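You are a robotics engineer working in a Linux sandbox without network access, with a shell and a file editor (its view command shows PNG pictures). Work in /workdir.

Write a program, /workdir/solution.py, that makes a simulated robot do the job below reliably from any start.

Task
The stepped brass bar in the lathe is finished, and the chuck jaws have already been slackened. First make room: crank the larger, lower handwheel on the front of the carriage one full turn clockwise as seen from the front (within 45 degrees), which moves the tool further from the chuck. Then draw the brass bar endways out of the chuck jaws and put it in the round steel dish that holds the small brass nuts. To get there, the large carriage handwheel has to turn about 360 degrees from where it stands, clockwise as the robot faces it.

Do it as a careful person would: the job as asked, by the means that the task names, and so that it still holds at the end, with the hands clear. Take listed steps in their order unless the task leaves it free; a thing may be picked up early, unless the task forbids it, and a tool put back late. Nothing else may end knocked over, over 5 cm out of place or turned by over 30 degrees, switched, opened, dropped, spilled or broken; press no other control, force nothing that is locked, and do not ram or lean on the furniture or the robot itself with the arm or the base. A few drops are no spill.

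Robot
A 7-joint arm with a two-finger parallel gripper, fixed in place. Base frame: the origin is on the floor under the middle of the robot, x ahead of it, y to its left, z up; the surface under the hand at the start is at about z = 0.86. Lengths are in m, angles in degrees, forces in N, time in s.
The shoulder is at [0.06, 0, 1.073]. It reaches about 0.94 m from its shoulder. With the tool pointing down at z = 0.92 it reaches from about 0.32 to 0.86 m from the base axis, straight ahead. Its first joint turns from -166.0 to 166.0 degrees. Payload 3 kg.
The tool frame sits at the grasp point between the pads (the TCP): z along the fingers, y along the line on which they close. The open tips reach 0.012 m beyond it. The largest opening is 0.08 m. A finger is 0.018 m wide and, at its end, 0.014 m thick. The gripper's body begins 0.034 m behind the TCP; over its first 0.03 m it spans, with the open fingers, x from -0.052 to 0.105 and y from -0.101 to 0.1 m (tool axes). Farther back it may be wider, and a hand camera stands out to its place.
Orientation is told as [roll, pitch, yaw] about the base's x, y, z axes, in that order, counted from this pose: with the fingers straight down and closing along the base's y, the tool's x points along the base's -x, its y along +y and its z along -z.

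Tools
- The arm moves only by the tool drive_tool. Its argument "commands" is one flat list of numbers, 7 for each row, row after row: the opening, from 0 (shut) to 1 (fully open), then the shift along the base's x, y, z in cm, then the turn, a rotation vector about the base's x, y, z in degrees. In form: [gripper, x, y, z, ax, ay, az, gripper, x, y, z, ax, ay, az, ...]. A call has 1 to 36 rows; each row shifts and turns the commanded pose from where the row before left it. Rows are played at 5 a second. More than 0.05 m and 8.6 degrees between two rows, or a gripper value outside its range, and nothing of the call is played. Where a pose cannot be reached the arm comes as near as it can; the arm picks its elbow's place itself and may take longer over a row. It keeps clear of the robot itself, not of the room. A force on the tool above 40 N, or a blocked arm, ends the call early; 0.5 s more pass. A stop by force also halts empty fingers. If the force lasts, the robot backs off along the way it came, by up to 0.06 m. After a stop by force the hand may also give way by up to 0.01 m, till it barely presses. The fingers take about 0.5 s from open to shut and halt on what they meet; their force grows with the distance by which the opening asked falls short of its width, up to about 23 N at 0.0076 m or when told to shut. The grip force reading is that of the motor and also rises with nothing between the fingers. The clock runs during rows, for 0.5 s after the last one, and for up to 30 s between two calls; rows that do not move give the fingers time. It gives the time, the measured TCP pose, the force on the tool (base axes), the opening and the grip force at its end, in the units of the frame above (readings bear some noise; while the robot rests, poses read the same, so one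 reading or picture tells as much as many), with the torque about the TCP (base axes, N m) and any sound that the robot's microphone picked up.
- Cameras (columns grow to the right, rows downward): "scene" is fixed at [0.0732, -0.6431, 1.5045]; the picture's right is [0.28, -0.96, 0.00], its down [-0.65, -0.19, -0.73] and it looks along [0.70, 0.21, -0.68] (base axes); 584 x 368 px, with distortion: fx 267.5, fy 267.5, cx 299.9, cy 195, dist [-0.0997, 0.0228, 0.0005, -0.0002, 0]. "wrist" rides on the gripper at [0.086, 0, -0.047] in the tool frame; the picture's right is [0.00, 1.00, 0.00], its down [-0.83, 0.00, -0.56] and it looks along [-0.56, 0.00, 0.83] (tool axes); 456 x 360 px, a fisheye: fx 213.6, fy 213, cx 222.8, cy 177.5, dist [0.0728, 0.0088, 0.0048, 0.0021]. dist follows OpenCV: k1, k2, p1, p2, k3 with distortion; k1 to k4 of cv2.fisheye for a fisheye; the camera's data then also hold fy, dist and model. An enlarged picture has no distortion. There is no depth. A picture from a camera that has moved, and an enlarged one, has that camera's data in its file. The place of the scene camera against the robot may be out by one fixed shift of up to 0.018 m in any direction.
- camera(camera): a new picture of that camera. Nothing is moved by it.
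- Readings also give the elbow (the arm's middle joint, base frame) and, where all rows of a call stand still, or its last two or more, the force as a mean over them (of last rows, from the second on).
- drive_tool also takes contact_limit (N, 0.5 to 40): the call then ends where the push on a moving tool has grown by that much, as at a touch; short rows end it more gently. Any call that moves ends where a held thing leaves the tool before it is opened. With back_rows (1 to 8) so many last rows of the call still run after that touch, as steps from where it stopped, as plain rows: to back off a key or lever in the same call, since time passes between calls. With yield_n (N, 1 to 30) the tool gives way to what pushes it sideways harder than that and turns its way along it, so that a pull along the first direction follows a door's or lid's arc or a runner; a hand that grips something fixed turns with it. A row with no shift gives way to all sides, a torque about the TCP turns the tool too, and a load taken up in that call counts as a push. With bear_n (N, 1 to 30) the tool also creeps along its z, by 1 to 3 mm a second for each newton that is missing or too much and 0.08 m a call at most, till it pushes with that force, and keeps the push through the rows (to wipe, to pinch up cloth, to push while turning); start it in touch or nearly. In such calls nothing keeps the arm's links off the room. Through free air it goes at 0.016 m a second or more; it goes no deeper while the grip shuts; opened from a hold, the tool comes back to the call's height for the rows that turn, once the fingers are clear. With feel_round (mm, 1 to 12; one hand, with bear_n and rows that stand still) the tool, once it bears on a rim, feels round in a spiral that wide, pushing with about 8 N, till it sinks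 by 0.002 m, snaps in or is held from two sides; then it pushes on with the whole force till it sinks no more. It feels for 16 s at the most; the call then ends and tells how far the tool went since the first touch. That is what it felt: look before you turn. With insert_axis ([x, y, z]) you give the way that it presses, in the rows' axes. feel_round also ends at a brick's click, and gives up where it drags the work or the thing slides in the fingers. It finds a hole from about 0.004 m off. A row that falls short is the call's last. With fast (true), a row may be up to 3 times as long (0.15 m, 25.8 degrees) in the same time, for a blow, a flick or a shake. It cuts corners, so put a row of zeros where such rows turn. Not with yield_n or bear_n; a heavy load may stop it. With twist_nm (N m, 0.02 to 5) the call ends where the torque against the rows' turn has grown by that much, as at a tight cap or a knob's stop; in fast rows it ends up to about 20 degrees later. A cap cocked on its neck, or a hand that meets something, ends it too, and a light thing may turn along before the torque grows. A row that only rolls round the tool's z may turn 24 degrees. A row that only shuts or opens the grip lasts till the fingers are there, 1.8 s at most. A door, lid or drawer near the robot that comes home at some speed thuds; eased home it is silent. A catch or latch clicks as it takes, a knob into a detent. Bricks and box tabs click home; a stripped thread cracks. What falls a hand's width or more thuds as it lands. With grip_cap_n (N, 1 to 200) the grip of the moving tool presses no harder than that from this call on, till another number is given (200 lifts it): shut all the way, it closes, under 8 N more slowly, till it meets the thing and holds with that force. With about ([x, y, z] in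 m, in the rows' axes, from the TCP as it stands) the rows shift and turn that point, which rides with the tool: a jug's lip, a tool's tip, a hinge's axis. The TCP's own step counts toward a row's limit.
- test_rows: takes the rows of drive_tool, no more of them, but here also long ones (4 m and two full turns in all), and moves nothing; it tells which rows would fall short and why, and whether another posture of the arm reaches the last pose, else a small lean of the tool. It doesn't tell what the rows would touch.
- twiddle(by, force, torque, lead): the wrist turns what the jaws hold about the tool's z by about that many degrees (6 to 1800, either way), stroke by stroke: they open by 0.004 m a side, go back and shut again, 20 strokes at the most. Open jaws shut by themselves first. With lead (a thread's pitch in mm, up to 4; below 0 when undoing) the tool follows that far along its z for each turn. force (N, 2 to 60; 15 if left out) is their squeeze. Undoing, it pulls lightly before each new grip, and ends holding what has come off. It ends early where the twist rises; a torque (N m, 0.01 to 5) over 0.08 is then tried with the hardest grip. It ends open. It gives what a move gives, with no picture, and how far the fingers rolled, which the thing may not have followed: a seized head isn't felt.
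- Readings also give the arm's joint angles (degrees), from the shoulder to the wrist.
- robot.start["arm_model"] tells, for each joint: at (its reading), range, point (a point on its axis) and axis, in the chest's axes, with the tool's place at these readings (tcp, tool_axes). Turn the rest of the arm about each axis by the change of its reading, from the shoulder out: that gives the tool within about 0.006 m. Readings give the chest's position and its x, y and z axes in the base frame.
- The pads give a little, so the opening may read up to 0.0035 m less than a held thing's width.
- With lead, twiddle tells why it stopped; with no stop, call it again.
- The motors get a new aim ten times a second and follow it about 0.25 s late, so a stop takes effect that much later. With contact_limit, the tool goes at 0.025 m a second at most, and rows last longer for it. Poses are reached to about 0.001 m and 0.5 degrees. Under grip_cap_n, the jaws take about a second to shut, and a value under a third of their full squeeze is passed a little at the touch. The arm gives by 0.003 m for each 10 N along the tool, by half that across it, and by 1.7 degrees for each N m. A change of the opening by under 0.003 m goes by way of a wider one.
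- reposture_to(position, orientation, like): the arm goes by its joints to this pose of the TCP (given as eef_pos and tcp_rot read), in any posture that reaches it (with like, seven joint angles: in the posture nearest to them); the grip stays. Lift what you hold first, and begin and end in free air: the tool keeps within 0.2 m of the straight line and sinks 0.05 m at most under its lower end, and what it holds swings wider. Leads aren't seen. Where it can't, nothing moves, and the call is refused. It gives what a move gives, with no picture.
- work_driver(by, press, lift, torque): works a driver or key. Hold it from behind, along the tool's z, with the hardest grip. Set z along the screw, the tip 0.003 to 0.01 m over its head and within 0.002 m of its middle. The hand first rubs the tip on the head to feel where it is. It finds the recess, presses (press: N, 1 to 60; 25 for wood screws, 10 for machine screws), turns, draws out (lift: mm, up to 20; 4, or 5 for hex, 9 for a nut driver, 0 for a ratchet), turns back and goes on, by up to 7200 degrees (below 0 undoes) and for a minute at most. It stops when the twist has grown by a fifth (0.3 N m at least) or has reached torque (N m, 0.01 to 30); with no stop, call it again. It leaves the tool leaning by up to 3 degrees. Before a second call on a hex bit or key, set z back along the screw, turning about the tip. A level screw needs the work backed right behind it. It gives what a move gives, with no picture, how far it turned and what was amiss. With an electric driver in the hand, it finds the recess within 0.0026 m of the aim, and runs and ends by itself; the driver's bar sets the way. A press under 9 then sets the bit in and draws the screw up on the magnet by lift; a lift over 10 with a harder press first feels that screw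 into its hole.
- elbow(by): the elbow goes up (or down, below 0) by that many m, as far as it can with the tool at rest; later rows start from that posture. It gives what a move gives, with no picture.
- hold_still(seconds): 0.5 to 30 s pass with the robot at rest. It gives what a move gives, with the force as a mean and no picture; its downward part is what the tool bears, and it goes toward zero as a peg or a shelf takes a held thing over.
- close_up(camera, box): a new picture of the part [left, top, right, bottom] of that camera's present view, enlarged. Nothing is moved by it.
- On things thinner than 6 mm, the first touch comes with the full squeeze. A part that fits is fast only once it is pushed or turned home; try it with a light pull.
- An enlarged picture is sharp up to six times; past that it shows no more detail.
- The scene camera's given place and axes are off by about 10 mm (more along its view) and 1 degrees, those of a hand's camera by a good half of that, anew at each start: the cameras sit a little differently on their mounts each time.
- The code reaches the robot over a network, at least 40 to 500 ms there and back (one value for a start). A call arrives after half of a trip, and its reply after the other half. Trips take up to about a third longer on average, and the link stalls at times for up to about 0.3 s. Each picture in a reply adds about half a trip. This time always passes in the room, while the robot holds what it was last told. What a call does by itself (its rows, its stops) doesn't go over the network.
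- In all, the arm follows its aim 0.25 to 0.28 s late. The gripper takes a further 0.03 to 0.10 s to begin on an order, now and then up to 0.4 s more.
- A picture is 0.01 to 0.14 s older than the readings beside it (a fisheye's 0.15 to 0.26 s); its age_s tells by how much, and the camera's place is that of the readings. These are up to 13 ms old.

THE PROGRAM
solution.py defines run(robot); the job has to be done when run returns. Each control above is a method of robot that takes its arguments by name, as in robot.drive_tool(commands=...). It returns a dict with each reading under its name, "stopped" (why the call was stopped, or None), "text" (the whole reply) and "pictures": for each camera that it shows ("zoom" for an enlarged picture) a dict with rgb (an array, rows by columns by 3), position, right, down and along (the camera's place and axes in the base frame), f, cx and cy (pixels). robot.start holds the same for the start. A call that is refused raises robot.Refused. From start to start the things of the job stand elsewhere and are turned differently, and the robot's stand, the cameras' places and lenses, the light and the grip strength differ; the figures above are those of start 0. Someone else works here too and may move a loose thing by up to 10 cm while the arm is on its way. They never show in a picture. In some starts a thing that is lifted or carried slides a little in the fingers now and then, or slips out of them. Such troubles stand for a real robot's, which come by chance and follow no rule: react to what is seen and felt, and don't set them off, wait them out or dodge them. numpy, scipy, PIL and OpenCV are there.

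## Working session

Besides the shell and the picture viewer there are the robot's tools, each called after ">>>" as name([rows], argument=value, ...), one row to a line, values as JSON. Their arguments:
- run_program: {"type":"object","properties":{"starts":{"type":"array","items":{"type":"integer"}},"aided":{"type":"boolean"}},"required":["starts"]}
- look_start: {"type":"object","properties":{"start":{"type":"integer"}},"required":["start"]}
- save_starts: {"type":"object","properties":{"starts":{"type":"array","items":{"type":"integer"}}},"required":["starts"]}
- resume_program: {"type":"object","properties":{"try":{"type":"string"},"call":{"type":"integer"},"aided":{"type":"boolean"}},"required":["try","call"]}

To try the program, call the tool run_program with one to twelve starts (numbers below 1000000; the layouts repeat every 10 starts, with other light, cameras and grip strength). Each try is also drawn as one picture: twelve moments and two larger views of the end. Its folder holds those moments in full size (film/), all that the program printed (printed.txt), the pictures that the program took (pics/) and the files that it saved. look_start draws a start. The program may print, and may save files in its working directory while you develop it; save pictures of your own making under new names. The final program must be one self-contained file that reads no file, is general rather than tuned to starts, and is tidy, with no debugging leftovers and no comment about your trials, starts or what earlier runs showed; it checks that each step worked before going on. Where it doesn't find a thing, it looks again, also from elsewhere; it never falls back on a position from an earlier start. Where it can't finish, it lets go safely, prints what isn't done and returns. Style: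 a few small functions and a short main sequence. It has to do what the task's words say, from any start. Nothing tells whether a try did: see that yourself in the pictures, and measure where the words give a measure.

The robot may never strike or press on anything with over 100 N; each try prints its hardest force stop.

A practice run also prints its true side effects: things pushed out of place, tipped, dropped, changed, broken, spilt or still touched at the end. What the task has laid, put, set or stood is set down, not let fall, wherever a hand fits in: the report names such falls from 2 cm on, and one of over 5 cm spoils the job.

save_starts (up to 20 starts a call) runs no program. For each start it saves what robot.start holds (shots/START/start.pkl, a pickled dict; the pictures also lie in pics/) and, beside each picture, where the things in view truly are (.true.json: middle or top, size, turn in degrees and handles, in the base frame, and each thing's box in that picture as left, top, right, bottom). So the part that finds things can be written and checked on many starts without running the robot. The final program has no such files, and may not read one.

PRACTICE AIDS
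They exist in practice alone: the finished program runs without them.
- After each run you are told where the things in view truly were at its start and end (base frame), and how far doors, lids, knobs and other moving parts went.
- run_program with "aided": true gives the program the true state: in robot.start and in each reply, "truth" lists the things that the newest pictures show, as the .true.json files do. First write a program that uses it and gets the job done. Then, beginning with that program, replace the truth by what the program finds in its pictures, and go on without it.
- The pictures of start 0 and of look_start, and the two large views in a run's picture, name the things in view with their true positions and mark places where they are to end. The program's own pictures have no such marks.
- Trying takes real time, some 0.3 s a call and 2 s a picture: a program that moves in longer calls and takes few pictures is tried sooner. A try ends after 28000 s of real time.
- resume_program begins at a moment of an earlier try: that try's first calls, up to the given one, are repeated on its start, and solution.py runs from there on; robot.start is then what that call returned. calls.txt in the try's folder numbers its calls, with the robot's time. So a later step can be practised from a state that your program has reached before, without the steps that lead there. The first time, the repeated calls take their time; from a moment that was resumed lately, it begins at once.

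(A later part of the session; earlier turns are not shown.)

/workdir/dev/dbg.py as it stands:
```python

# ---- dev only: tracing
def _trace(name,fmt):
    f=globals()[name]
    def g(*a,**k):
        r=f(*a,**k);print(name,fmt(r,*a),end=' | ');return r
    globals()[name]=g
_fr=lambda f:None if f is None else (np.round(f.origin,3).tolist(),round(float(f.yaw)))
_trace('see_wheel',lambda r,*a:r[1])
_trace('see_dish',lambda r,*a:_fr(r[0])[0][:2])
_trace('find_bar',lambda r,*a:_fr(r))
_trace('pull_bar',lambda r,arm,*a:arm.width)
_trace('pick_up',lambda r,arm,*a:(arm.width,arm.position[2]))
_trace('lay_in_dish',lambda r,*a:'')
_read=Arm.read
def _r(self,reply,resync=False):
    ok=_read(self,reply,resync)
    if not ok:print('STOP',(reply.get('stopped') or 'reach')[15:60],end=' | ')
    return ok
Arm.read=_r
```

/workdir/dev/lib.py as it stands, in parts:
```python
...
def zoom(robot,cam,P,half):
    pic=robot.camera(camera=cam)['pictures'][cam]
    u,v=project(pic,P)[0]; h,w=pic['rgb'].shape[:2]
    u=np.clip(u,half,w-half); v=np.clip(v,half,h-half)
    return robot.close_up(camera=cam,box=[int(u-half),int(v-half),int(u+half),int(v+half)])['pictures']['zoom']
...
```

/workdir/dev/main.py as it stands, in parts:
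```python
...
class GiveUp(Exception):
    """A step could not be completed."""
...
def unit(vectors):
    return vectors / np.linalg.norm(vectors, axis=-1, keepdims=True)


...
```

>>> run_program(starts=[60,61,62,63,64,65,66,67,68,69])

```text
start 60: the program ran to its end; ended at 177 s after 124 calls; force stops 0; side effects: none; picture: runs/038_start60/film.png
truly, at the start (base frame, m): large carriage handwheel middle [0.676, 0.196, 0.92], turned to 1890.0 degrees (shut 0.0, open 360.0); stepped brass bar middle [0.627, 0.447, 1.051], turned 45.0 degrees; steel parts dish middle [0.32, 0.204, 0.881], turned -168.0 degrees; tool post lever middle [0.709, 0.242, 1.101], turned to 0.0 degrees (shut 0.0, open 90.0); cross slide handwheel middle [0.662, 0.161, 0.998], turned to 0.0 degrees (shut 0.0, open 360.0); swarf-covered tool holder middle [0.705, 0.3, 1.073], turned -45.0 degrees; top slide middle [0.739, 0.246, 1.038], slid to -0.0 (shut -0.008, open 0.03); chuck jaw middle [0.61, 0.433, 1.045], slid to 0.0008 (shut -0.001, open 0.009); chuck jaw middle [0.629, 0.453, 1.075], slid to 0.0008 (shut -0.001, open 0.009); lathe chuck middle [0.599, 0.475, 1.052], turned to -0.0 degrees (shut 0.0, open 360.0); cross slide middle [0.754, 0.251, 1.004], slid to 0.0 (shut -0.02, open 0.012); direction switch middle [0.429, 0.451, 0.985], turned to 45.0 degrees (shut -45.0, open 45.0); spare union nut middle [0.343, 0.193, 0.878], turned -122.0 degrees; spare union nut middle [0.337, 0.223, 0.878], turned -99.0 degrees; small top slide handwheel middle [0.817, 0.167, 1.033], turned to 0.0 degrees (shut 0.0, open 360.0); spare union nut middle [0.317, 0.178, 0.878], turned -145.0 degrees
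truly, at the end (base frame, m): large carriage handwheel middle [0.69, 0.182, 0.92], turned to 2253.6 degrees (shut 0.0, open 360.0); stepped brass bar middle [0.322, 0.193, 0.878], turned 129.0 degrees; steel parts dish middle [0.32, 0.204, 0.881], turned -168.0 degrees; spare union nut middle [0.337, 0.223, 0.878], turned -99.0 degrees; spare union nut middle [0.343, 0.193, 0.878], turned -122.0 degrees; spare union nut middle [0.306, 0.226, 0.878], turned -76.0 degrees; spare union nut middle [0.317, 0.177, 0.878], turned -145.0 degrees; spare union nut middle [0.294, 0.198, 0.878], turned -168.0 degrees; direction switch middle [0.429, 0.451, 0.985], turned to 45.0 degrees (shut -45.0, open 45.0); red stop button middle [0.427, 0.453, 0.932], slid to -0.0 (shut 0.0, open 0.005); speed dial middle [0.375, 0.505, 0.987], turned to 40.0 degrees (shut -120.0, open 120.0); chuck jaw middle [0.61, 0.433, 1.045], slid to 0.0008 (shut -0.001, open 0.009); cross slide handwheel middle [0.676, 0.147, 0.998], turned to 0.2 degrees (shut 0.0, open 360.0); lathe chuck middle [0.599, 0.475, 1.052], turned to 0.0 degrees (shut 0.0, open 360.0); chuck jaw middle [0.629, 0.453, 1.075], slid to 0.0008 (shut -0.001, open 0.009); swarf-covered tool holder middle [0.719, 0.285, 1.073], turned -45.0 degrees
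truly, parts that move: large carriage handwheel turns from 0 (shut) to 360 (open) degrees: 1890 at the start, 1888 to 2253.6 on the way, 2253.6 at the end; tool post lever turns from 0 (shut) to 90 (open) degrees: 0 at the start, 0 to 0 on the way, 0 at the end; cross slide handwheel turns from 0 (shut) to 360 (open) degrees: 0 at the start, 0 to 0.2 on the way, 0.2 at the end; top slide slides from -8 (shut) to 30 (open) mm: -0 at the start, -0 to -0 on the way, -0 at the end; chuck jaw slides from -1 (shut) to 9 (open) mm: 0.8 at the start, 0.8 to 0.8 on the way, 0.8 at the end; lathe chuck turns from 0 (shut) to 360 (open) degrees: -0 at the start, -0 to -0 on the way, 0 at the end; cross slide slides from -20 (shut) to 12 (open) mm: 0 at the start, 0 to 0 on the way, 0 at the end; direction switch turns from -45 (shut) to 45 (open) degrees: 45 at the start, 45 to 45 on the way, 45 at the end

start 61: the program ran to its end; ended at 211 s after 127 calls; force stops 0; side effects: none; picture: runs/038_start61/film.png
truly, at the start (base frame, m): large carriage handwheel middle [0.64, 0.231, 0.92], turned to 1890.0 degrees (shut 0.0, open 360.0); stepped brass bar middle [0.592, 0.483, 1.051], turned 45.0 degrees; steel parts dish middle [0.163, 0.33, 0.881], turned 40.0 degrees; cross slide handwheel middle [0.626, 0.197, 0.998], turned to 0.0 degrees (shut 0.0, open 360.0); tool post lever middle [0.673, 0.278, 1.101], turned to 0.0 degrees (shut 0.0, open 90.0)
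truly, at the end (base frame, m): large carriage handwheel middle [0.654, 0.217, 0.92], turned to 2252.7 degrees (shut 0.0, open 360.0); stepped brass bar middle [0.154, 0.327, 0.878], turned -138.0 degrees; steel parts dish middle [0.163, 0.33, 0.881], turned 40.0 degrees; spare union nut middle [0.183, 0.347, 0.878], turned 40.0 degrees; spare union nut middle [0.154, 0.354, 0.878], turned 63.0 degrees; spare union nut middle [0.186, 0.317, 0.878], turned 132.0 degrees; spare union nut middle [0.137, 0.328, 0.878], turned 86.0 degrees; spare union nut middle [0.157, 0.305, 0.878], turned 109.0 degrees; speed dial middle [0.34, 0.541, 0.987], turned to 40.0 degrees (shut -120.0, open 120.0); direction switch middle [0.394, 0.486, 0.985], turned to 45.0 degrees (shut -45.0, open 45.0); green start button middle [0.336, 0.546, 0.932], slid to -0.0 (shut 0.0, open 0.005); red stop button middle [0.392, 0.488, 0.932], slid to -0.0 (shut 0.0, open 0.005); red isolator switch middle [0.139, 0.625, 0.93], turned to 90.0 degrees (shut 0.0, open 90.0); black rubber mat middle [0.47, 0.613, 1.127], turned -45.0 degrees; belt door middle [0.37, 0.711, 1.015], turned to 0.0 degrees (shut 0.0, open 88.0); lathe chuck middle [0.564, 0.511, 1.052], turned to 0.0 degrees (shut 0.0, open 360.0)
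truly, parts that move: large carriage handwheel turns from 0 (shut) to 360 (open) degrees: 1890 at the start, 1890 to 2252.7 on the way, 2252.7 at the end; cross slide handwheel turns from 0 (shut) to 360 (open) degrees: 0 at the start, 0 to 0.2 on the way, 0.2 at the end; tool post lever turns from 0 (shut) to 90 (open) degrees: 0 at the start, 0 to 0 on the way, 0 at the end; direction switch turns from -45 (shut) to 45 (open) degrees: 45 at the start, 45 to 45 on the way, 45 at the end; speed dial turns from -120 (shut) to 120 (open) degrees: 40 at the start, 40 to 40 on the way, 40 at the end; chuck jaw slides from -1 (shut) to 9 (open) mm: 0.8 at the start, 0.8 to 0.8 on the way, 0.8 at the end; lathe chuck turns from 0 (shut) to 360 (open) degrees: -0 at the start, -0 to -0 on the way, 0 at the end; red stop button slides from 0 (shut) to 5 (open) mm: -0 at the start, -0 to -0 on the way, -0 at the end

start 62: the program ran to its end; ended at 183 s after 124 calls; force stops 0; side effects: none; picture: runs/038_start62/film.png
truly, at the start (base frame, m): large carriage handwheel middle [0.64, 0.232, 0.92], turned to 1890.0 degrees (shut 0.0, open 360.0); stepped brass bar middle [0.591, 0.483, 1.051], turned 45.0 degrees; steel parts dish middle [0.295, 0.218, 0.881], turned -35.0 degrees; cross slide handwheel middle [0.626, 0.197, 0.998], turned to 0.0 degrees (shut 0.0, open 360.0); spare union nut middle [0.317, 0.203, 0.878], turned -35.0 degrees; spare union nut middle [0.288, 0.193, 0.878], turned 57.0 degrees; spare union nut middle [0.316, 0.234, 0.878], turned -12.0 degrees; spare union nut middle [0.269, 0.217, 0.878], turned 34.0 degrees; tool post lever middle [0.673, 0.278, 1.101], turned to 0.0 degrees (shut 0.0, open 90.0); spare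 union nut middle [0.287, 0.242, 0.878], turned 11.0 degrees; swarf-covered tool holder middle [0.67, 0.335, 1.073], turned -45.0 degrees; top slide middle [0.703, 0.282, 1.038], slid to -0.0 (shut -0.008, open 0.03)
truly, at the end (base frame, m): large carriage handwheel middle [0.654, 0.218, 0.92], turned to 2251.6 degrees (shut 0.0, open 360.0); stepped brass bar middle [0.297, 0.212, 0.878], turned 39.0 degrees; steel parts dish middle [0.295, 0.218, 0.881], turned -35.0 degrees; spare union nut middle [0.316, 0.234, 0.878], turned -12.0 degrees; spare union nut middle [0.287, 0.243, 0.878], turned 11.0 degrees; spare union nut middle [0.318, 0.204, 0.878], turned -34.0 degrees; spare union nut middle [0.269, 0.217, 0.878], turned 34.0 degrees; spare union nut middle [0.288, 0.193, 0.878], turned 57.0 degrees; direction switch middle [0.394, 0.486, 0.985], turned to 45.0 degrees (shut -45.0, open 45.0); red stop button middle [0.392, 0.488, 0.932], slid to -0.0 (shut 0.0, open 0.005); cross slide handwheel middle [0.64, 0.183, 0.998], turned to 0.2 degrees (shut 0.0, open 360.0); chuck jaw middle [0.574, 0.469, 1.045], slid to 0.0008 (shut -0.001, open 0.009); lathe chuck middle [0.563, 0.511, 1.052], turned to 0.0 degrees (shut 0.0, open 360.0); swarf-covered tool holder middle [0.684, 0.321, 1.073], turned -45.0 degrees; chuck jaw middle [0.594, 0.489, 1.075], slid to 0.0008 (shut -0.001, open 0.009); tool post lever middle [0.687, 0.264, 1.101], turned to 0.0 degrees (shut 0.0, open 90.0)
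truly, parts that move: large carriage handwheel turns from 0 (shut) to 360 (open) degrees: 1890 at the start, 1889.7 to 2251.6 on the way, 2251.6 at the end; cross slide handwheel turns from 0 (shut) to 360 (open) degrees: 0 at the start, 0 to 0.2 on the way, 0.2 at the end; tool post lever turns from 0 (shut) to 90 (open) degrees: 0 at the start, 0 to 0 on the way, 0 at the end; top slide slides from -8 (shut) to 30 (open) mm: -0 at the start, -0 to -0 on the way, -0 at the end; direction switch turns from -45 (shut) to 45 (open) degrees: 45 at the start, 45 to 45 on the way, 45 at the end; chuck jaw slides from -1 (shut) to 9 (open) mm: 0.8 at the start, 0.8 to 0.8 on the way, 0.8 at the end; lathe chuck turns from 0 (shut) to 360 (open) degrees: -0 at the start, -0 to -0 on the way, 0 at the end; red stop button slides from 0 (shut) to 5 (open) mm: -0 at the start, -0 to -0 on the way, -0 at the end

start 63: the program ran to its end; ended at 218 s after 124 calls; force stops 0; side effects: none; picture: runs/038_start63/film.png
truly, at the start (base frame, m): large carriage handwheel middle [0.616, -0.289, 0.92], turned to 1890.0 degrees (shut 0.0, open 360.0); stepped brass bar middle [0.76, -0.077, 1.051], turned 0.0 degrees; steel parts dish middle [0.448, 0.032, 0.881], turned -24.0 degrees; cross slide handwheel middle [0.582, -0.304, 0.998], turned to 0.0 degrees (shut 0.0, open 360.0); tool post lever middle [0.673, -0.28, 1.101], turned to 0.0 degrees (shut 0.0, open 90.0); small top slide handwheel middle [0.696, -0.409, 1.033], turned to 0.0 degrees (shut 0.0, open 360.0); feed lever middle [0.619, -0.376, 0.93], turned to 0.0 degrees (shut 0.0, open 50.0); top slide middle [0.696, -0.298, 1.038], slid to -0.0 (shut -0.008, open 0.03)
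truly, at the end (base frame, m): large carriage handwheel middle [0.616, -0.309, 0.92], turned to 2252.7 degrees (shut 0.0, open 360.0); stepped brass bar middle [0.447, 0.026, 0.878], turned -58.0 degrees; steel parts dish middle [0.448, 0.032, 0.881], turned -24.0 degrees; direction switch middle [0.622, 0.065, 0.985], turned to 45.0 degrees (shut -45.0, open 45.0); spare union nut middle [0.472, 0.021, 0.878], turned -24.0 degrees; spare union nut middle [0.465, 0.051, 0.878], turned -1.0 degrees; spare union nut middle [0.446, 0.006, 0.878], turned 68.0 degrees; spare union nut middle [0.435, 0.054, 0.878], turned 22.0 degrees; red stop button middle [0.623, 0.068, 0.932], slid to -0.0 (shut 0.0, open 0.005); spare union nut middle [0.423, 0.026, 0.878], turned 45.0 degrees; speed dial middle [0.623, 0.142, 0.987], turned to 40.0 degrees (shut -120.0, open 120.0); chuck jaw middle [0.738, -0.075, 1.045], slid to 0.0008 (shut -0.001, open 0.009); lathe chuck middle [0.759, -0.038, 1.052], turned to 0.0 degrees (shut 0.0, open 360.0); black rubber mat middle [0.766, 0.101, 1.127], turned -90.0 degrees; chuck jaw middle [0.765, -0.075, 1.075], slid to 0.0008 (shut -0.001, open 0.009); chuck jaw middle [0.777, -0.075, 1.036], slid to 0.0008 (shut -0.001, open 0.009)
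truly, parts that move: large carriage handwheel turns from 0 (shut) to 360 (open) degrees: 1890 at the start, 1888.5 to 2252.7 on the way, 2252.7 at the end; cross slide handwheel turns from 0 (shut) to 360 (open) degrees: 0 at the start, 0 to 0.2 on the way, 0.2 at the end; tool post lever turns from 0 (shut) to 90 (open) degrees: 0 at the start, 0 to 0 on the way, 0 at the end; small top slide handwheel turns from 0 (shut) to 360 (open) degrees: 0 at the start, 0 to 0 on the way, 0 at the end; feed lever turns from 0 (shut) to 50 (open) degrees: 0 at the start, 0 to 0.1 on the way, 0.1 at the end; top slide slides from -8 (shut) to 30 (open) mm: -0 at the start, -0 to -0 on the way, -0 at the end; direction switch turns from -45 (shut) to 45 (open) degrees: 45 at the start, 45 to 45 on the way, 45 at the end; chuck jaw slides from -1 (shut) to 9 (open) mm: 0.8 at the start, 0.8 to 0.8 on the way, 0.8 at the end

start 64: the program ran to its end; ended at 182 s after 124 calls; force stops 0; side effects: none; picture: runs/038_start64/film.png
truly, at the start (base frame, m): large carriage handwheel middle [0.569, 0.302, 0.92], turned to 1890.0 degrees (shut 0.0, open 360.0); stepped brass bar middle [0.521, 0.553, 1.051], turned 45.0 degrees; steel parts dish middle [0.243, 0.255, 0.881], turned -143.0 degrees; tool post lever middle [0.603, 0.349, 1.101], turned to 0.0 degrees (shut 0.0, open 90.0); direction switch middle [0.323, 0.557, 0.985], turned to 45.0 degrees (shut -45.0, open 45.0); cross slide handwheel middle [0.555, 0.268, 0.998], turned to 0.0 degrees (shut 0.0, open 360.0); chuck jaw middle [0.504, 0.539, 1.045], slid to 0.0008 (shut -0.001, open 0.009)
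truly, at the end (base frame, m): large carriage handwheel middle [0.584, 0.288, 0.92], turned to 2252.2 degrees (shut 0.0, open 360.0); stepped brass bar middle [0.242, 0.251, 0.878], turned -164.0 degrees; steel parts dish middle [0.243, 0.255, 0.881], turned -143.0 degrees; spare union nut middle [0.253, 0.28, 0.878], turned -72.0 degrees; spare union nut middle [0.269, 0.256, 0.878], turned -97.0 degrees; spare union nut middle [0.255, 0.231, 0.878], turned -120.0 degrees; spare union nut middle [0.221, 0.27, 0.878], turned -51.0 degrees; spare union nut middle [0.222, 0.24, 0.878], turned -143.0 degrees; direction switch middle [0.323, 0.557, 0.985], turned to 45.0 degrees (shut -45.0, open 45.0); cross slide handwheel middle [0.57, 0.253, 0.998], turned to 0.1 degrees (shut 0.0, open 360.0); chuck jaw middle [0.503, 0.539, 1.045], slid to 0.0011 (shut -0.001, open 0.009); swarf-covered tool holder middle [0.613, 0.391, 1.073], turned -45.0 degrees; tool post lever middle [0.617, 0.334, 1.101], turned to 0.0 degrees (shut 0.0, open 90.0); green start button middle [0.266, 0.616, 0.932], slid to -0.0 (shut 0.0, open 0.005); lathe chuck middle [0.493, 0.581, 1.052], turned to -0.1 degrees (shut 0.0, open 360.0); chuck jaw middle [0.524, 0.559, 1.075], slid to 0.0011 (shut -0.001, open 0.009)
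truly, parts that move: large carriage handwheel turns from 0 (shut) to 360 (open) degrees: 1890 at the start, 1888.7 to 2252.2 on the way, 2252.2 at the end; tool post lever turns from 0 (shut) to 90 (open) degrees: 0 at the start, 0 to 0 on the way, 0 at the end; direction switch turns from -45 (shut) to 45 (open) degrees: 45 at the start, 45 to 45 on the way, 45 at the end; cross slide handwheel turns from 0 (shut) to 360 (open) degrees: 0 at the start, 0 to 0.1 on the way, 0.1 at the end; chuck jaw slides from -1 (shut) to 9 (open) mm: 0.8 at the start, 0.8 to 1.1 on the way, 1.1 at the end; lathe chuck turns from 0 (shut) to 360 (open) degrees: -0 at the start, -0.1 to -0 on the way, -0.1 at the end; red stop button slides from 0 (shut) to 5 (open) mm: -0 at the start, -0 to -0 on the way, -0 at the end; speed dial turns from -120 (shut) to 120 (open) degrees: 40 at the start, 40 to 40 on the way, 40 at the end

start 65: the program ran to its end; ended at 200 s after 124 calls; force stops 0; side effects: none; picture: runs/038_start65/film.png
truly, at the start (base frame, m): large carriage handwheel middle [0.569, 0.302, 0.92], turned to 1890.0 degrees (shut 0.0, open 360.0); stepped brass bar middle [0.521, 0.553, 1.051], turned 45.0 degrees; steel parts dish middle [0.193, 0.404, 0.881], turned -136.0 degrees; tool post lever middle [0.603, 0.349, 1.101], turned to 0.0 degrees (shut 0.0, open 90.0); direction switch middle [0.323, 0.557, 0.985], turned to 45.0 degrees (shut -45.0, open 45.0); chuck jaw middle [0.504, 0.539, 1.045], slid to 0.0008 (shut -0.001, open 0.009); chuck jaw middle [0.523, 0.559, 1.075], slid to 0.0008 (shut -0.001, open 0.009); swarf-covered tool holder middle [0.599, 0.406, 1.073], turned -45.0 degrees; lathe chuck middle [0.493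, 0.581, 1.052], turned to -0.0 degrees (shut 0.0, open 360.0); cross slide handwheel middle [0.555, 0.268, 0.998], turned to 0.0 degrees (shut 0.0, open 360.0); black rubber mat middle [0.4, 0.684, 1.127], turned -45.0 degrees; speed dial middle [0.269, 0.611, 0.987], turned to 40.0 degrees (shut -120.0, open 120.0); spare union nut middle [0.205, 0.381, 0.878], turned -113.0 degrees; red stop button middle [0.321, 0.559, 0.932], slid to -0.0 (shut 0.0, open 0.005); spare union nut middle [0.219, 0.408, 0.878], turned -90.0 degrees; top slide middle [0.633, 0.352, 1.038], slid to -0.0 (shut -0.008, open 0.03)
truly, at the end (base frame, m): large carriage handwheel middle [0.584, 0.288, 0.92], turned to 2251.8 degrees (shut 0.0, open 360.0); stepped brass bar middle [0.193, 0.4, 0.878], turned -66.0 degrees; steel parts dish middle [0.193, 0.404, 0.881], turned -136.0 degrees; direction switch middle [0.323, 0.557, 0.985], turned to 45.0 degrees (shut -45.0, open 45.0); spare union nut middle [0.202, 0.431, 0.878], turned -62.0 degrees; spare union nut middle [0.219, 0.408, 0.878], turned -90.0 degrees; spare union nut middle [0.17, 0.415, 0.878], turned -44.0 degrees; spare union nut middle [0.209, 0.381, 0.878], turned -111.0 degrees; spare union nut middle [0.174, 0.386, 0.878], turned -136.0 degrees; speed dial middle [0.269, 0.611, 0.987], turned to 40.0 degrees (shut -120.0, open 120.0); red stop button middle [0.321, 0.559, 0.932], slid to -0.0 (shut 0.0, open 0.005); green start button middle [0.266, 0.616, 0.932], slid to -0.0 (shut 0.0, open 0.005); chuck jaw middle [0.504, 0.539, 1.045], slid to 0.0008 (shut -0.001, open 0.009); lathe chuck middle [0.493, 0.581, 1.052], turned to 0.0 degrees (shut 0.0, open 360.0); black rubber mat middle [0.4, 0.684, 1.127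], turned -45.0 degrees; red isolator switch middle [0.068, 0.696, 0.93], turned to 90.0 degrees (shut 0.0, open 90.0)
truly, parts that move: large carriage handwheel turns from 0 (shut) to 360 (open) degrees: 1890 at the start, 1889.6 to 2251.8 on the way, 2251.8 at the end; tool post lever turns from 0 (shut) to 90 (open) degrees: 0 at the start, 0 to 0 on the way, 0 at the end; direction switch turns from -45 (shut) to 45 (open) degrees: 45 at the start, 45 to 45 on the way, 45 at the end; chuck jaw slides from -1 (shut) to 9 (open) mm: 0.8 at the start, 0.8 to 0.8 on the way, 0.8 at the end; lathe chuck turns from 0 (shut) to 360 (open) degrees: -0 at the start, -0 to -0 on the way, 0 at the end; cross slide handwheel turns from 0 (shut) to 360 (open) degrees: 0 at the start, 0 to 0.2 on the way, 0.2 at the end; speed dial turns from -120 (shut) to 120 (open) degrees: 40 at the start, 40 to 40 on the way, 40 at the end; red stop button slides from 0 (shut) to 5 (open) mm: -0 at the start, -0 to -0 on the way, -0 at the end

start 66: the program ran to its end; ended at 168 s after 124 calls; force stops 0; side effects: none; picture: runs/038_start66/film.png
truly, at the start (base frame, m): large carriage handwheel middle [0.666, -0.289, 0.92], turned to 1890.0 degrees (shut 0.0, open 360.0); stepped brass bar middle [0.81, -0.077, 1.051], turned 0.0 degrees; steel parts dish middle [0.385, 0.002, 0.881], turned -20.0 degrees; cross slide handwheel middle [0.632, -0.304, 0.998], turned to 0.0 degrees (shut 0.0, open 360.0); tool post lever middle [0.723, -0.28, 1.101], turned to 0.0 degrees (shut 0.0, open 90.0); spare union nut middle [0.384, -0.024, 0.878], turned 72.0 degrees; spare union nut middle [0.36, -0.005, 0.878], turned 49.0 degrees; spare union nut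 middle [0.409, -0.007, 0.878], turned -20.0 degrees; spare union nut middle [0.37, 0.023, 0.878], turned 26.0 degrees; spare union nut middle [0.401, 0.023, 0.878], turned 3.0 degrees
truly, at the end (base frame, m): large carriage handwheel middle [0.666, -0.309, 0.92], turned to 2252.2 degrees (shut 0.0, open 360.0); stepped brass bar middle [0.384, 0.012, 0.878], turned 86.0 degrees; steel parts dish middle [0.385, 0.002, 0.881], turned -20.0 degrees; spare union nut middle [0.409, -0.007, 0.878], turned -20.0 degrees; spare union nut middle [0.401, 0.023, 0.878], turned 3.0 degrees; spare union nut middle [0.384, -0.024, 0.878], turned 72.0 degrees; spare union nut middle [0.37, 0.024, 0.878], turned 26.0 degrees; spare union nut middle [0.36, -0.005, 0.878], turned 49.0 degrees; direction switch middle [0.672, 0.065, 0.985], turned to 45.0 degrees (shut -45.0, open 45.0); red stop button middle [0.673, 0.068, 0.932], slid to -0.0 (shut 0.0, open 0.005); speed dial middle [0.673, 0.142, 0.987], turned to 40.0 degrees (shut -120.0, open 120.0); green start button middle [0.674, 0.148, 0.932], slid to -0.0 (shut 0.0, open 0.005); chuck jaw middle [0.788, -0.075, 1.045], slid to 0.0008 (shut -0.001, open 0.009); lathe chuck middle [0.809, -0.038, 1.052], turned to 0.1 degrees (shut 0.0, open 360.0); cross slide handwheel middle [0.632, -0.324, 0.998], turned to 0.2 degrees (shut 0.0, open 360.0); chuck jaw middle [0.815, -0.075, 1.075], slid to 0.0008 (shut -0.001, open 0.009)
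truly, parts that move: large carriage handwheel turns from 0 (shut) to 360 (open) degrees: 1890 at the start, 1889.7 to 2252.2 on the way, 2252.2 at the end; cross slide handwheel turns from 0 (shut) to 360 (open) degrees: 0 at the start, 0 to 0.2 on the way, 0.2 at the end; tool post lever turns from 0 (shut) to 90 (open) degrees: 0 at the start, 0 to 0 on the way, 0 at the end; chuck jaw slides from -1 (shut) to 9 (open) mm: 0.8 at the start, 0.8 to 0.8 on the way, 0.8 at the end; lathe chuck turns from 0 (shut) to 360 (open) degrees: -0 at the start, -0 to 0.1 on the way, 0.1 at the end; red stop button slides from 0 (shut) to 5 (open) mm: -0 at the start, -0 to -0 on the way, -0 at the end; speed dial turns from -120 (shut) to 120 (open) degrees: 40 at the start, 40 to 40 on the way, 40 at the end; direction switch turns from -45 (shut) to 45 (open) degrees: 45 at the start, 45 to 45 on the way, 45 at the end

start 67: the program ran to its end; ended at 187 s after 124 calls; force stops 0; side effects: none; picture: runs/038_start67/film.png
truly, at the start (base frame, m): large carriage handwheel middle [0.676, 0.196, 0.92], turned to 1890.0 degrees (shut 0.0, open 360.0); stepped brass bar middle [0.627, 0.447, 1.051], turned 45.0 degrees; steel parts dish middle [0.215, 0.412, 0.881], turned -165.0 degrees; speed dial middle [0.375, 0.505, 0.987], turned to 40.0 degrees (shut -120.0, open 120.0); red isolator switch middle [0.174, 0.59, 0.93], turned to 90.0 degrees (shut 0.0, open 90.0); black rubber mat middle [0.506, 0.578, 1.127], turned -45.0 degrees; belt door middle [0.405, 0.676, 1.015], turned to 0.0 degrees (shut 0.0, open 88.0); green start button middle [0.372, 0.51, 0.932], slid to -0.0 (shut 0.0, open 0.005); direction switch middle [0.429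, 0.451, 0.985], turned to 45.0 degrees (shut -45.0, open 45.0); spare union nut middle [0.2, 0.433, 0.878], turned -73.0 degrees; spare union nut middle [0.231, 0.432, 0.878], turned -96.0 degrees; spare union nut middle [0.19, 0.405, 0.878], turned -165.0 degrees; spare union nut middle [0.239, 0.403, 0.878], turned -119.0 degrees; spare union nut middle [0.214, 0.386, 0.878], turned -142.0 degrees; red stop button middle [0.427, 0.453, 0.932], slid to -0.0 (shut 0.0, open 0.005); chuck key middle [0.084, 0.663, 0.866], turned 137.0 degrees
truly, at the end (base frame, m): large carriage handwheel middle [0.69, 0.182, 0.92], turned to 2254.0 degrees (shut 0.0, open 360.0); stepped brass bar middle [0.213, 0.411, 0.878], turned 161.0 degrees; steel parts dish middle [0.215, 0.412, 0.881], turned -165.0 degrees; speed dial middle [0.375, 0.505, 0.987], turned to 40.0 degrees (shut -120.0, open 120.0); spare union nut middle [0.232, 0.432, 0.878], turned -95.0 degrees; spare union nut middle [0.239, 0.403, 0.878], turned -119.0 degrees; spare union nut middle [0.2, 0.433, 0.878], turned -73.0 degrees; spare union nut middle [0.215, 0.385, 0.878], turned -139.0 degrees; spare union nut middle [0.19, 0.405, 0.878], turned -165.0 degrees; green start button middle [0.372, 0.51, 0.932], slid to -0.0 (shut 0.0, open 0.005); direction switch middle [0.429, 0.451, 0.985], turned to 45.0 degrees (shut -45.0, open 45.0); red isolator switch middle [0.174, 0.59, 0.93], turned to 90.0 degrees (shut 0.0, open 90.0); red stop button middle [0.427, 0.453, 0.932], slid to -0.0 (shut 0.0, open 0.005); belt door middle [0.405, 0.676, 1.015], turned to 0.0 degrees (shut 0.0, open 88.0); black rubber mat middle [0.506, 0.578, 1.127], turned -45.0 degrees; chuck key middle [0.084, 0.663, 0.866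], turned 137.0 degrees
truly, parts that move: large carriage handwheel turns from 0 (shut) to 360 (open) degrees: 1890 at the start, 1890 to 2254 on the way, 2254 at the end; speed dial turns from -120 (shut) to 120 (open) degrees: 40 at the start, 40 to 40 on the way, 40 at the end; red isolator switch turns from 0 (shut) to 90 (open) degrees: 90 at the start, 90 to 90 on the way, 90 at the end; belt door turns from 0 (shut) to 88 (open) degrees: 0 at the start, 0 to 0 on the way, 0 at the end; green start button slides from 0 (shut) to 5 (open) mm: -0 at the start, -0 to -0 on the way, -0 at the end; direction switch turns from -45 (shut) to 45 (open) degrees: 45 at the start, 45 to 45 on the way, 45 at the end; red stop button slides from 0 (shut) to 5 (open) mm: -0 at the start, -0 to -0 on the way, -0 at the end; tool post lever turns from 0 (shut) to 90 (open) degrees: 0 at the start, 0 to 0 on the way, 0 at the end

start 68: the program ran to its end; ended at 186 s after 127 calls; force stops 0; side effects: none; picture: runs/038_start68/film.png
truly, at the start (base frame, m): large carriage handwheel middle [0.428, 0.514, 0.92], turned to 1890.0 degrees (shut 0.0, open 360.0); stepped brass bar middle [0.379, 0.766, 1.051], turned 45.0 degrees; steel parts dish middle [0.15, 0.481, 0.881], turned 69.0 degrees; tool post lever middle [0.461, 0.561, 1.101], turned to 0.0 degrees (shut 0.0, open 90.0); tailstock clamp lever middle [0.667, 0.405, 1.043], turned to 0.0 degrees (shut 0.0, open 60.0); small top slide handwheel middle [0.569, 0.486, 1.033], turned to 0.0 degrees (shut 0.0, open 360.0); cross slide handwheel middle [0.414, 0.48, 0.998], turned to 0.0 degrees (shut 0.0, open 360.0); top slide middle [0.491, 0.565, 1.038], slid to -0.0 (shut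 -0.008, open 0.03); tailstock quill middle [0.62, 0.526, 1.052], slid to 0.0 (shut 0.0, open 0.036); tailstock handwheel middle [0.752, 0.393, 1.054], turned to 0.0 degrees (shut 0.0, open 360.0); feed lever middle [0.492, 0.455, 0.93], turned to 0.0 degrees (shut 0.0, open 50.0); swarf-covered tool holder middle [0.458, 0.618, 1.073], turned -45.0 degrees; cross slide middle [0.506, 0.569, 1.004], slid to 0.0 (shut -0.02, open 0.012)
truly, at the end (base frame, m): large carriage handwheel middle [0.442, 0.5, 0.92], turned to 2248.0 degrees (shut 0.0, open 360.0); stepped brass bar middle [0.141, 0.483, 0.878], turned 179.0 degrees; steel parts dish middle [0.15, 0.481, 0.881], turned 69.0 degrees; spare union nut middle [0.159, 0.505, 0.878], turned 69.0 degrees; spare union nut middle [0.176, 0.48, 0.878], turned 161.0 degrees; spare union nut middle [0.129, 0.497, 0.878], turned 92.0 degrees; spare union nut middle [0.157, 0.456, 0.878], turned 138.0 degrees; spare union nut middle [0.128, 0.466, 0.878], turned 115.0 degrees; cross slide handwheel middle [0.428, 0.466, 0.998], turned to 0.2 degrees (shut 0.0, open 360.0); direction switch middle [0.182, 0.769, 0.985], turned to 45.0 degrees (shut -45.0, open 45.0); red stop button middle [0.18, 0.771, 0.932], slid to -0.0 (shut 0.0, open 0.005); swarf-covered tool holder middle [0.472, 0.604, 1.073], turned -45.0 degrees; chuck jaw middle [0.362, 0.752, 1.045], slid to 0.0008 (shut -0.001, open 0.009); tool post lever middle [0.475, 0.547, 1.101], turned to 0.0 degrees (shut 0.0, open 90.0); speed dial middle [0.128, 0.824, 0.987], turned to 40.0 degrees (shut -120.0, open 120.0); top slide middle [0.505, 0.55, 1.038], slid to -0.0 (shut -0.008, open 0.03)
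truly, parts that move: large carriage handwheel turns from 0 (shut) to 360 (open) degrees: 1890 at the start, 1889.7 to 2248 on the way, 2248 at the end; tool post lever turns from 0 (shut) to 90 (open) degrees: 0 at the start, 0 to 0 on the way, 0 at the end; tailstock clamp lever turns from 0 (shut) to 60 (open) degrees: 0 at the start, 0 to 0 on the way, 0 at the end; small top slide handwheel turns from 0 (shut) to 360 (open) degrees: 0 at the start, 0 to 0 on the way, 0 at the end; cross slide handwheel turns from 0 (shut) to 360 (open) degrees: 0 at the start, 0 to 0.2 on the way, 0.2 at the end; top slide slides from -8 (shut) to 30 (open) mm: -0 at the start, -0 to -0 on the way, -0 at the end; tailstock quill slides from 0 (shut) to 36 (open) mm: 0 at the start, 0 to 0 on the way, 0 at the end; tailstock handwheel turns from 0 (shut) to 360 (open) degrees: 0 at the start, 0 to 0 on the way, 0 at the end

start 69: the program ran to its end; ended at 190 s after 130 calls; force stops 0; side effects: none; picture: runs/038_start69/film.png
truly, at the start (base frame, m): large carriage handwheel middle [0.373, -0.64, 0.92], turned to 1890.0 degrees (shut 0.0, open 360.0); stepped brass bar middle [0.624, -0.591, 1.051], turned -45.0 degrees; steel parts dish middle [0.519, -0.172, 0.881], turned 12.0 degrees; cross slide handwheel middle [0.338, -0.626, 0.998], turned to 0.0 degrees (shut 0.0, open 360.0); tool post lever middle [0.419, -0.673, 1.101], turned to 0.0 degrees (shut 0.0, open 90.0); swarf-covered tool holder middle [0.476, -0.67, 1.073], turned -135.0 degrees; top slide middle [0.423, -0.703, 1.038], slid to -0.0 (shut -0.008, open 0.03); feed lever middle [0.313, -0.704, 0.93], turned to 0.0 degrees (shut 0.0, open 50.0); cross slide middle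 [0.428, -0.719, 1.004], slid to 0.0 (shut -0.02, open 0.012); small top slide handwheel middle [0.344, -0.782, 1.033], turned to 0.0 degrees (shut 0.0, open 360.0); chuck jaw middle [0.61, -0.574, 1.045], slid to 0.0008 (shut -0.001, open 0.009)
truly, at the end (base frame, m): large carriage handwheel middle [0.359, -0.654, 0.92], turned to 2251.8 degrees (shut 0.0, open 360.0); stepped brass bar middle [0.525, -0.18, 0.878], turned 83.0 degrees; steel parts dish middle [0.519, -0.172, 0.881], turned 12.0 degrees; spare union nut middle [0.532, -0.195, 0.878], turned 104.0 degrees; spare union nut middle [0.544, -0.167, 0.878], turned 12.0 degrees; spare union nut middle [0.502, -0.192, 0.878], turned 81.0 degrees; spare union nut middle [0.522, -0.147, 0.878], turned 35.0 degrees; spare union nut middle [0.495, -0.162, 0.878], turned 58.0 degrees; speed dial middle [0.682, -0.34, 0.987], turned to 40.0 degrees (shut -120.0, open 120.0); direction switch middle [0.628, -0.394, 0.985], turned to 45.0 degrees (shut -45.0, open 45.0); green start button middle [0.687, -0.336, 0.932], slid to -0.0 (shut 0.0, open 0.005); red stop button middle [0.63, -0.392, 0.932], slid to -0.0 (shut 0.0, open 0.005); red isolator switch middle [0.767, -0.138, 0.93], turned to 90.0 degrees (shut 0.0, open 90.0); black rubber mat middle [0.755, -0.47, 1.127], turned -135.0 degrees; belt door middle [0.853, -0.369, 1.015], turned to 0.0 degrees (shut 0.0, open 88.0); lathe chuck middle [0.652, -0.563, 1.052], turned to 0.0 degrees (shut 0.0, open 360.0)
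truly, parts that move: large carriage handwheel turns from 0 (shut) to 360 (open) degrees: 1890 at the start, 1887.3 to 2251.8 on the way, 2251.8 at the end; cross slide handwheel turns from 0 (shut) to 360 (open) degrees: 0 at the start, 0 to 0.2 on the way, 0.2 at the end; tool post lever turns from 0 (shut) to 90 (open) degrees: 0 at the start, 0 to 0 on the way, 0 at the end; top slide slides from -8 (shut) to 30 (open) mm: -0 at the start, -0 to -0 on the way, -0 at the end; feed lever turns from 0 (shut) to 50 (open) degrees: 0 at the start, 0 to 0.1 on the way, 0.1 at the end; cross slide slides from -20 (shut) to 12 (open) mm: 0 at the start, 0 to 0 on the way, 0 at the end; small top slide handwheel turns from 0 (shut) to 360 (open) degrees: 0 at the start, 0 to 0 on the way, 0 at the end; chuck jaw slides from -1 (shut) to 9 (open) mm: 0.8 at the start, 0.8 to 0.9 on the way, 0.9 at the end
```

```bash
cd /workdir
cat runs/038_start*/printed.txt | wc -c; python3 - <<'EOF'
import glob,numpy as np,cv2
top=[];bot=[]
for d in sorted(glob.glob('runs/038_start*')):
    L=[l.split() for l in open(d+'/calls.txt') if l[0].isdigit()]
    k=[i for i,l in enumerate(L) if l[3]=='reposture_to']
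    t=np.array([float(l[1]) for l in L])
    j=[i for i,l in enumerate(L) if l[3]=='camera' and i>k[1]][0]
    print(d[5:].ljust(12),k,j-k[1],len(L)-j,np.round(np.diff(t[k[1]+11:j-1]),1))
    z=sorted(glob.glob(d+'/pics/*zoom.png'))
    top.append(cv2.resize(cv2.imread(z[-2]),(250,250),interpolation=cv2.INTER_AREA));bot.append(cv2.resize(cv2.imread(z[-1]),(250,250),interpolation=cv2.INTER_AREA))
cv2.imwrite('m1.png',np.vstack([np.hstack(r) for r in (top[:5],bot[:5],top[5:],bot[5:])]))
EOF
```

```text
0
038_start60  [14, 80] 23 21 [0.9 1.7 1.  1.9 1.  0.9 2.9 1.1 2.2 3. ]
038_start61  [17, 83] 23 21 [1.1 1.9 1.2 1.9 1.2 1.1 3.2 1.2 2.4 3.4]
038_start62  [14, 80] 23 21 [0.8 1.7 1.  1.7 1.  1.6 3.  1.  2.1 3.2]
038_start63  [14, 80] 23 21 [1.2 1.9 1.3 2.  1.3 1.3 3.2 1.5 2.4 3.3]
038_start64  [14, 80] 23 21 [0.9 1.6 1.1 1.7 1.  0.9 3.  1.  2.2 3.1]
038_start65  [14, 80] 23 21 [1.  1.8 1.2 1.9 1.2 1.  3.1 1.2 2.4 3.3]
038_start66  [14, 80] 23 21 [0.7 1.6 0.8 1.6 1.  0.8 2.8 1.  2.1 3. ]
038_start67  [14, 80] 23 21 [1.7 2.4 1.1 2.4 1.1 0.9 3.  1.  2.3 3.2]
038_start68  [17, 83] 23 21 [0.9 1.7 0.9 1.7 1.1 0.8 3.  1.1 2.1 3.1]
038_start69  [14, 80] 29 21 [0.9 1.7 1.1 1.7 1.1 0.9 1.6 0.9 0.8 1.7 0.9 0.9 2.7 1.2 2.6 3.1]
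```

View /workdir/m1.png

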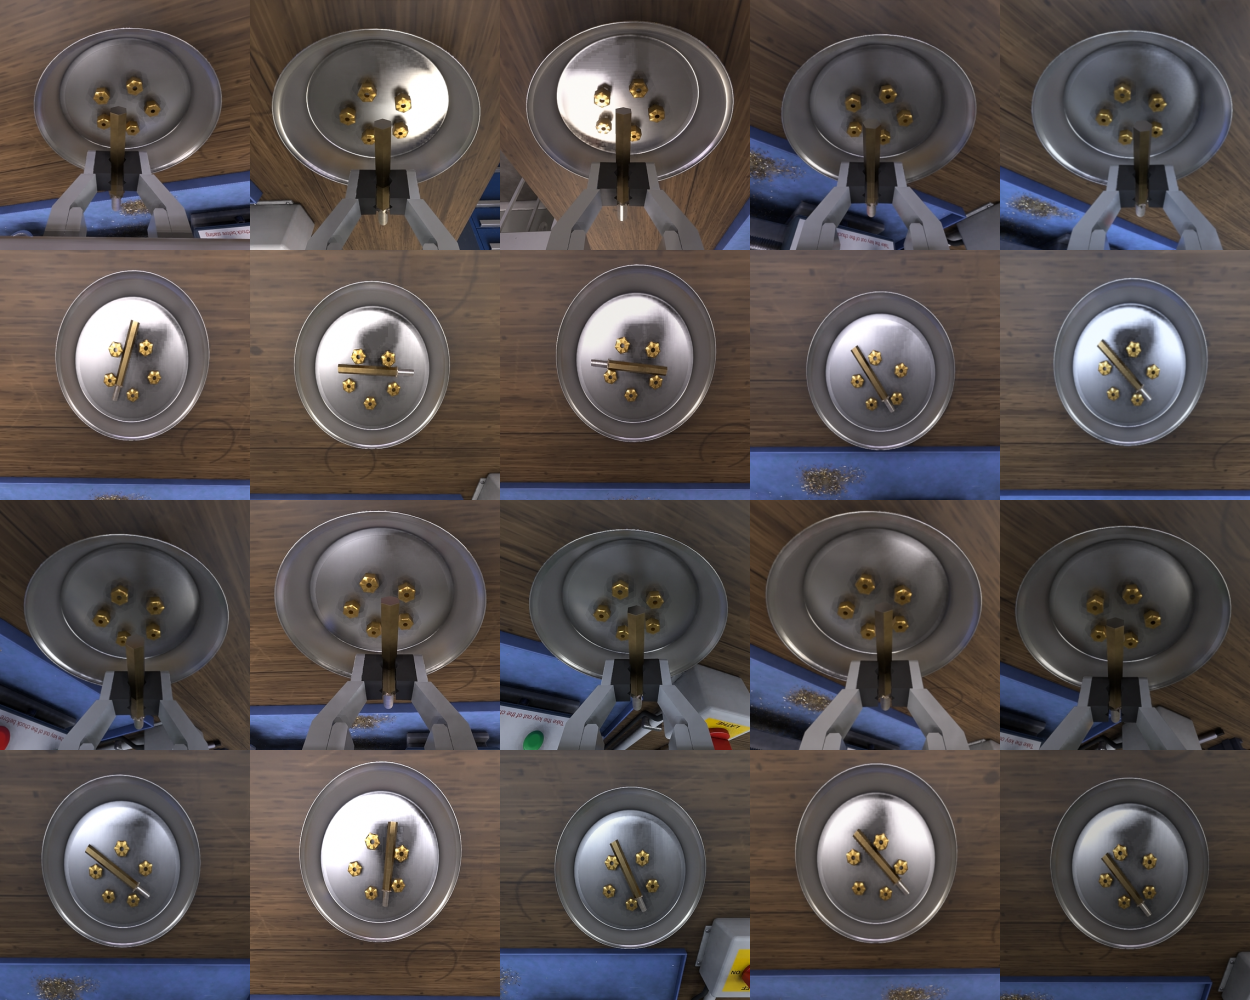

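```bash
cd /workdir && cat > dev/e21.py <<'EOF'

# ---- dev only: off-centre holds and a forced give-up
MODE={}
_pull=pull_bar;_drawb=draw_bar;_see=see_dish;_slide=bar_slide
def draw_bar(arm,lathe):
    MODE['m']={(45,7):'level',(0,6):'levered',(-45,4):'giveup'}[(45*round(lathe.yaw/45),round(10*lathe.origin[0]))];MODE['n']=0
    print(MODE['m']);_drawb(arm,lathe)
def pull_bar(arm,grip,goal):
    MODE['n']+=1
    if MODE['m']=='giveup':return _pull(arm,grip,goal)
    if MODE['n']==1:_pull(arm,grip,grip+unit(goal-grip)*{'level':.066,'levered':.046}[MODE['m']])
def see_dish(arm,lathe):
    if MODE['m']=='giveup':raise GiveUp('test')
    return _see(arm,lathe)
def bar_slide(*a):
    s=_slide(*a);print('slide',round(s,3));return s
EOF
cat dev/main.py dev/dbg.py dev/e21.py > solution.py
```

```text
(no output)
```

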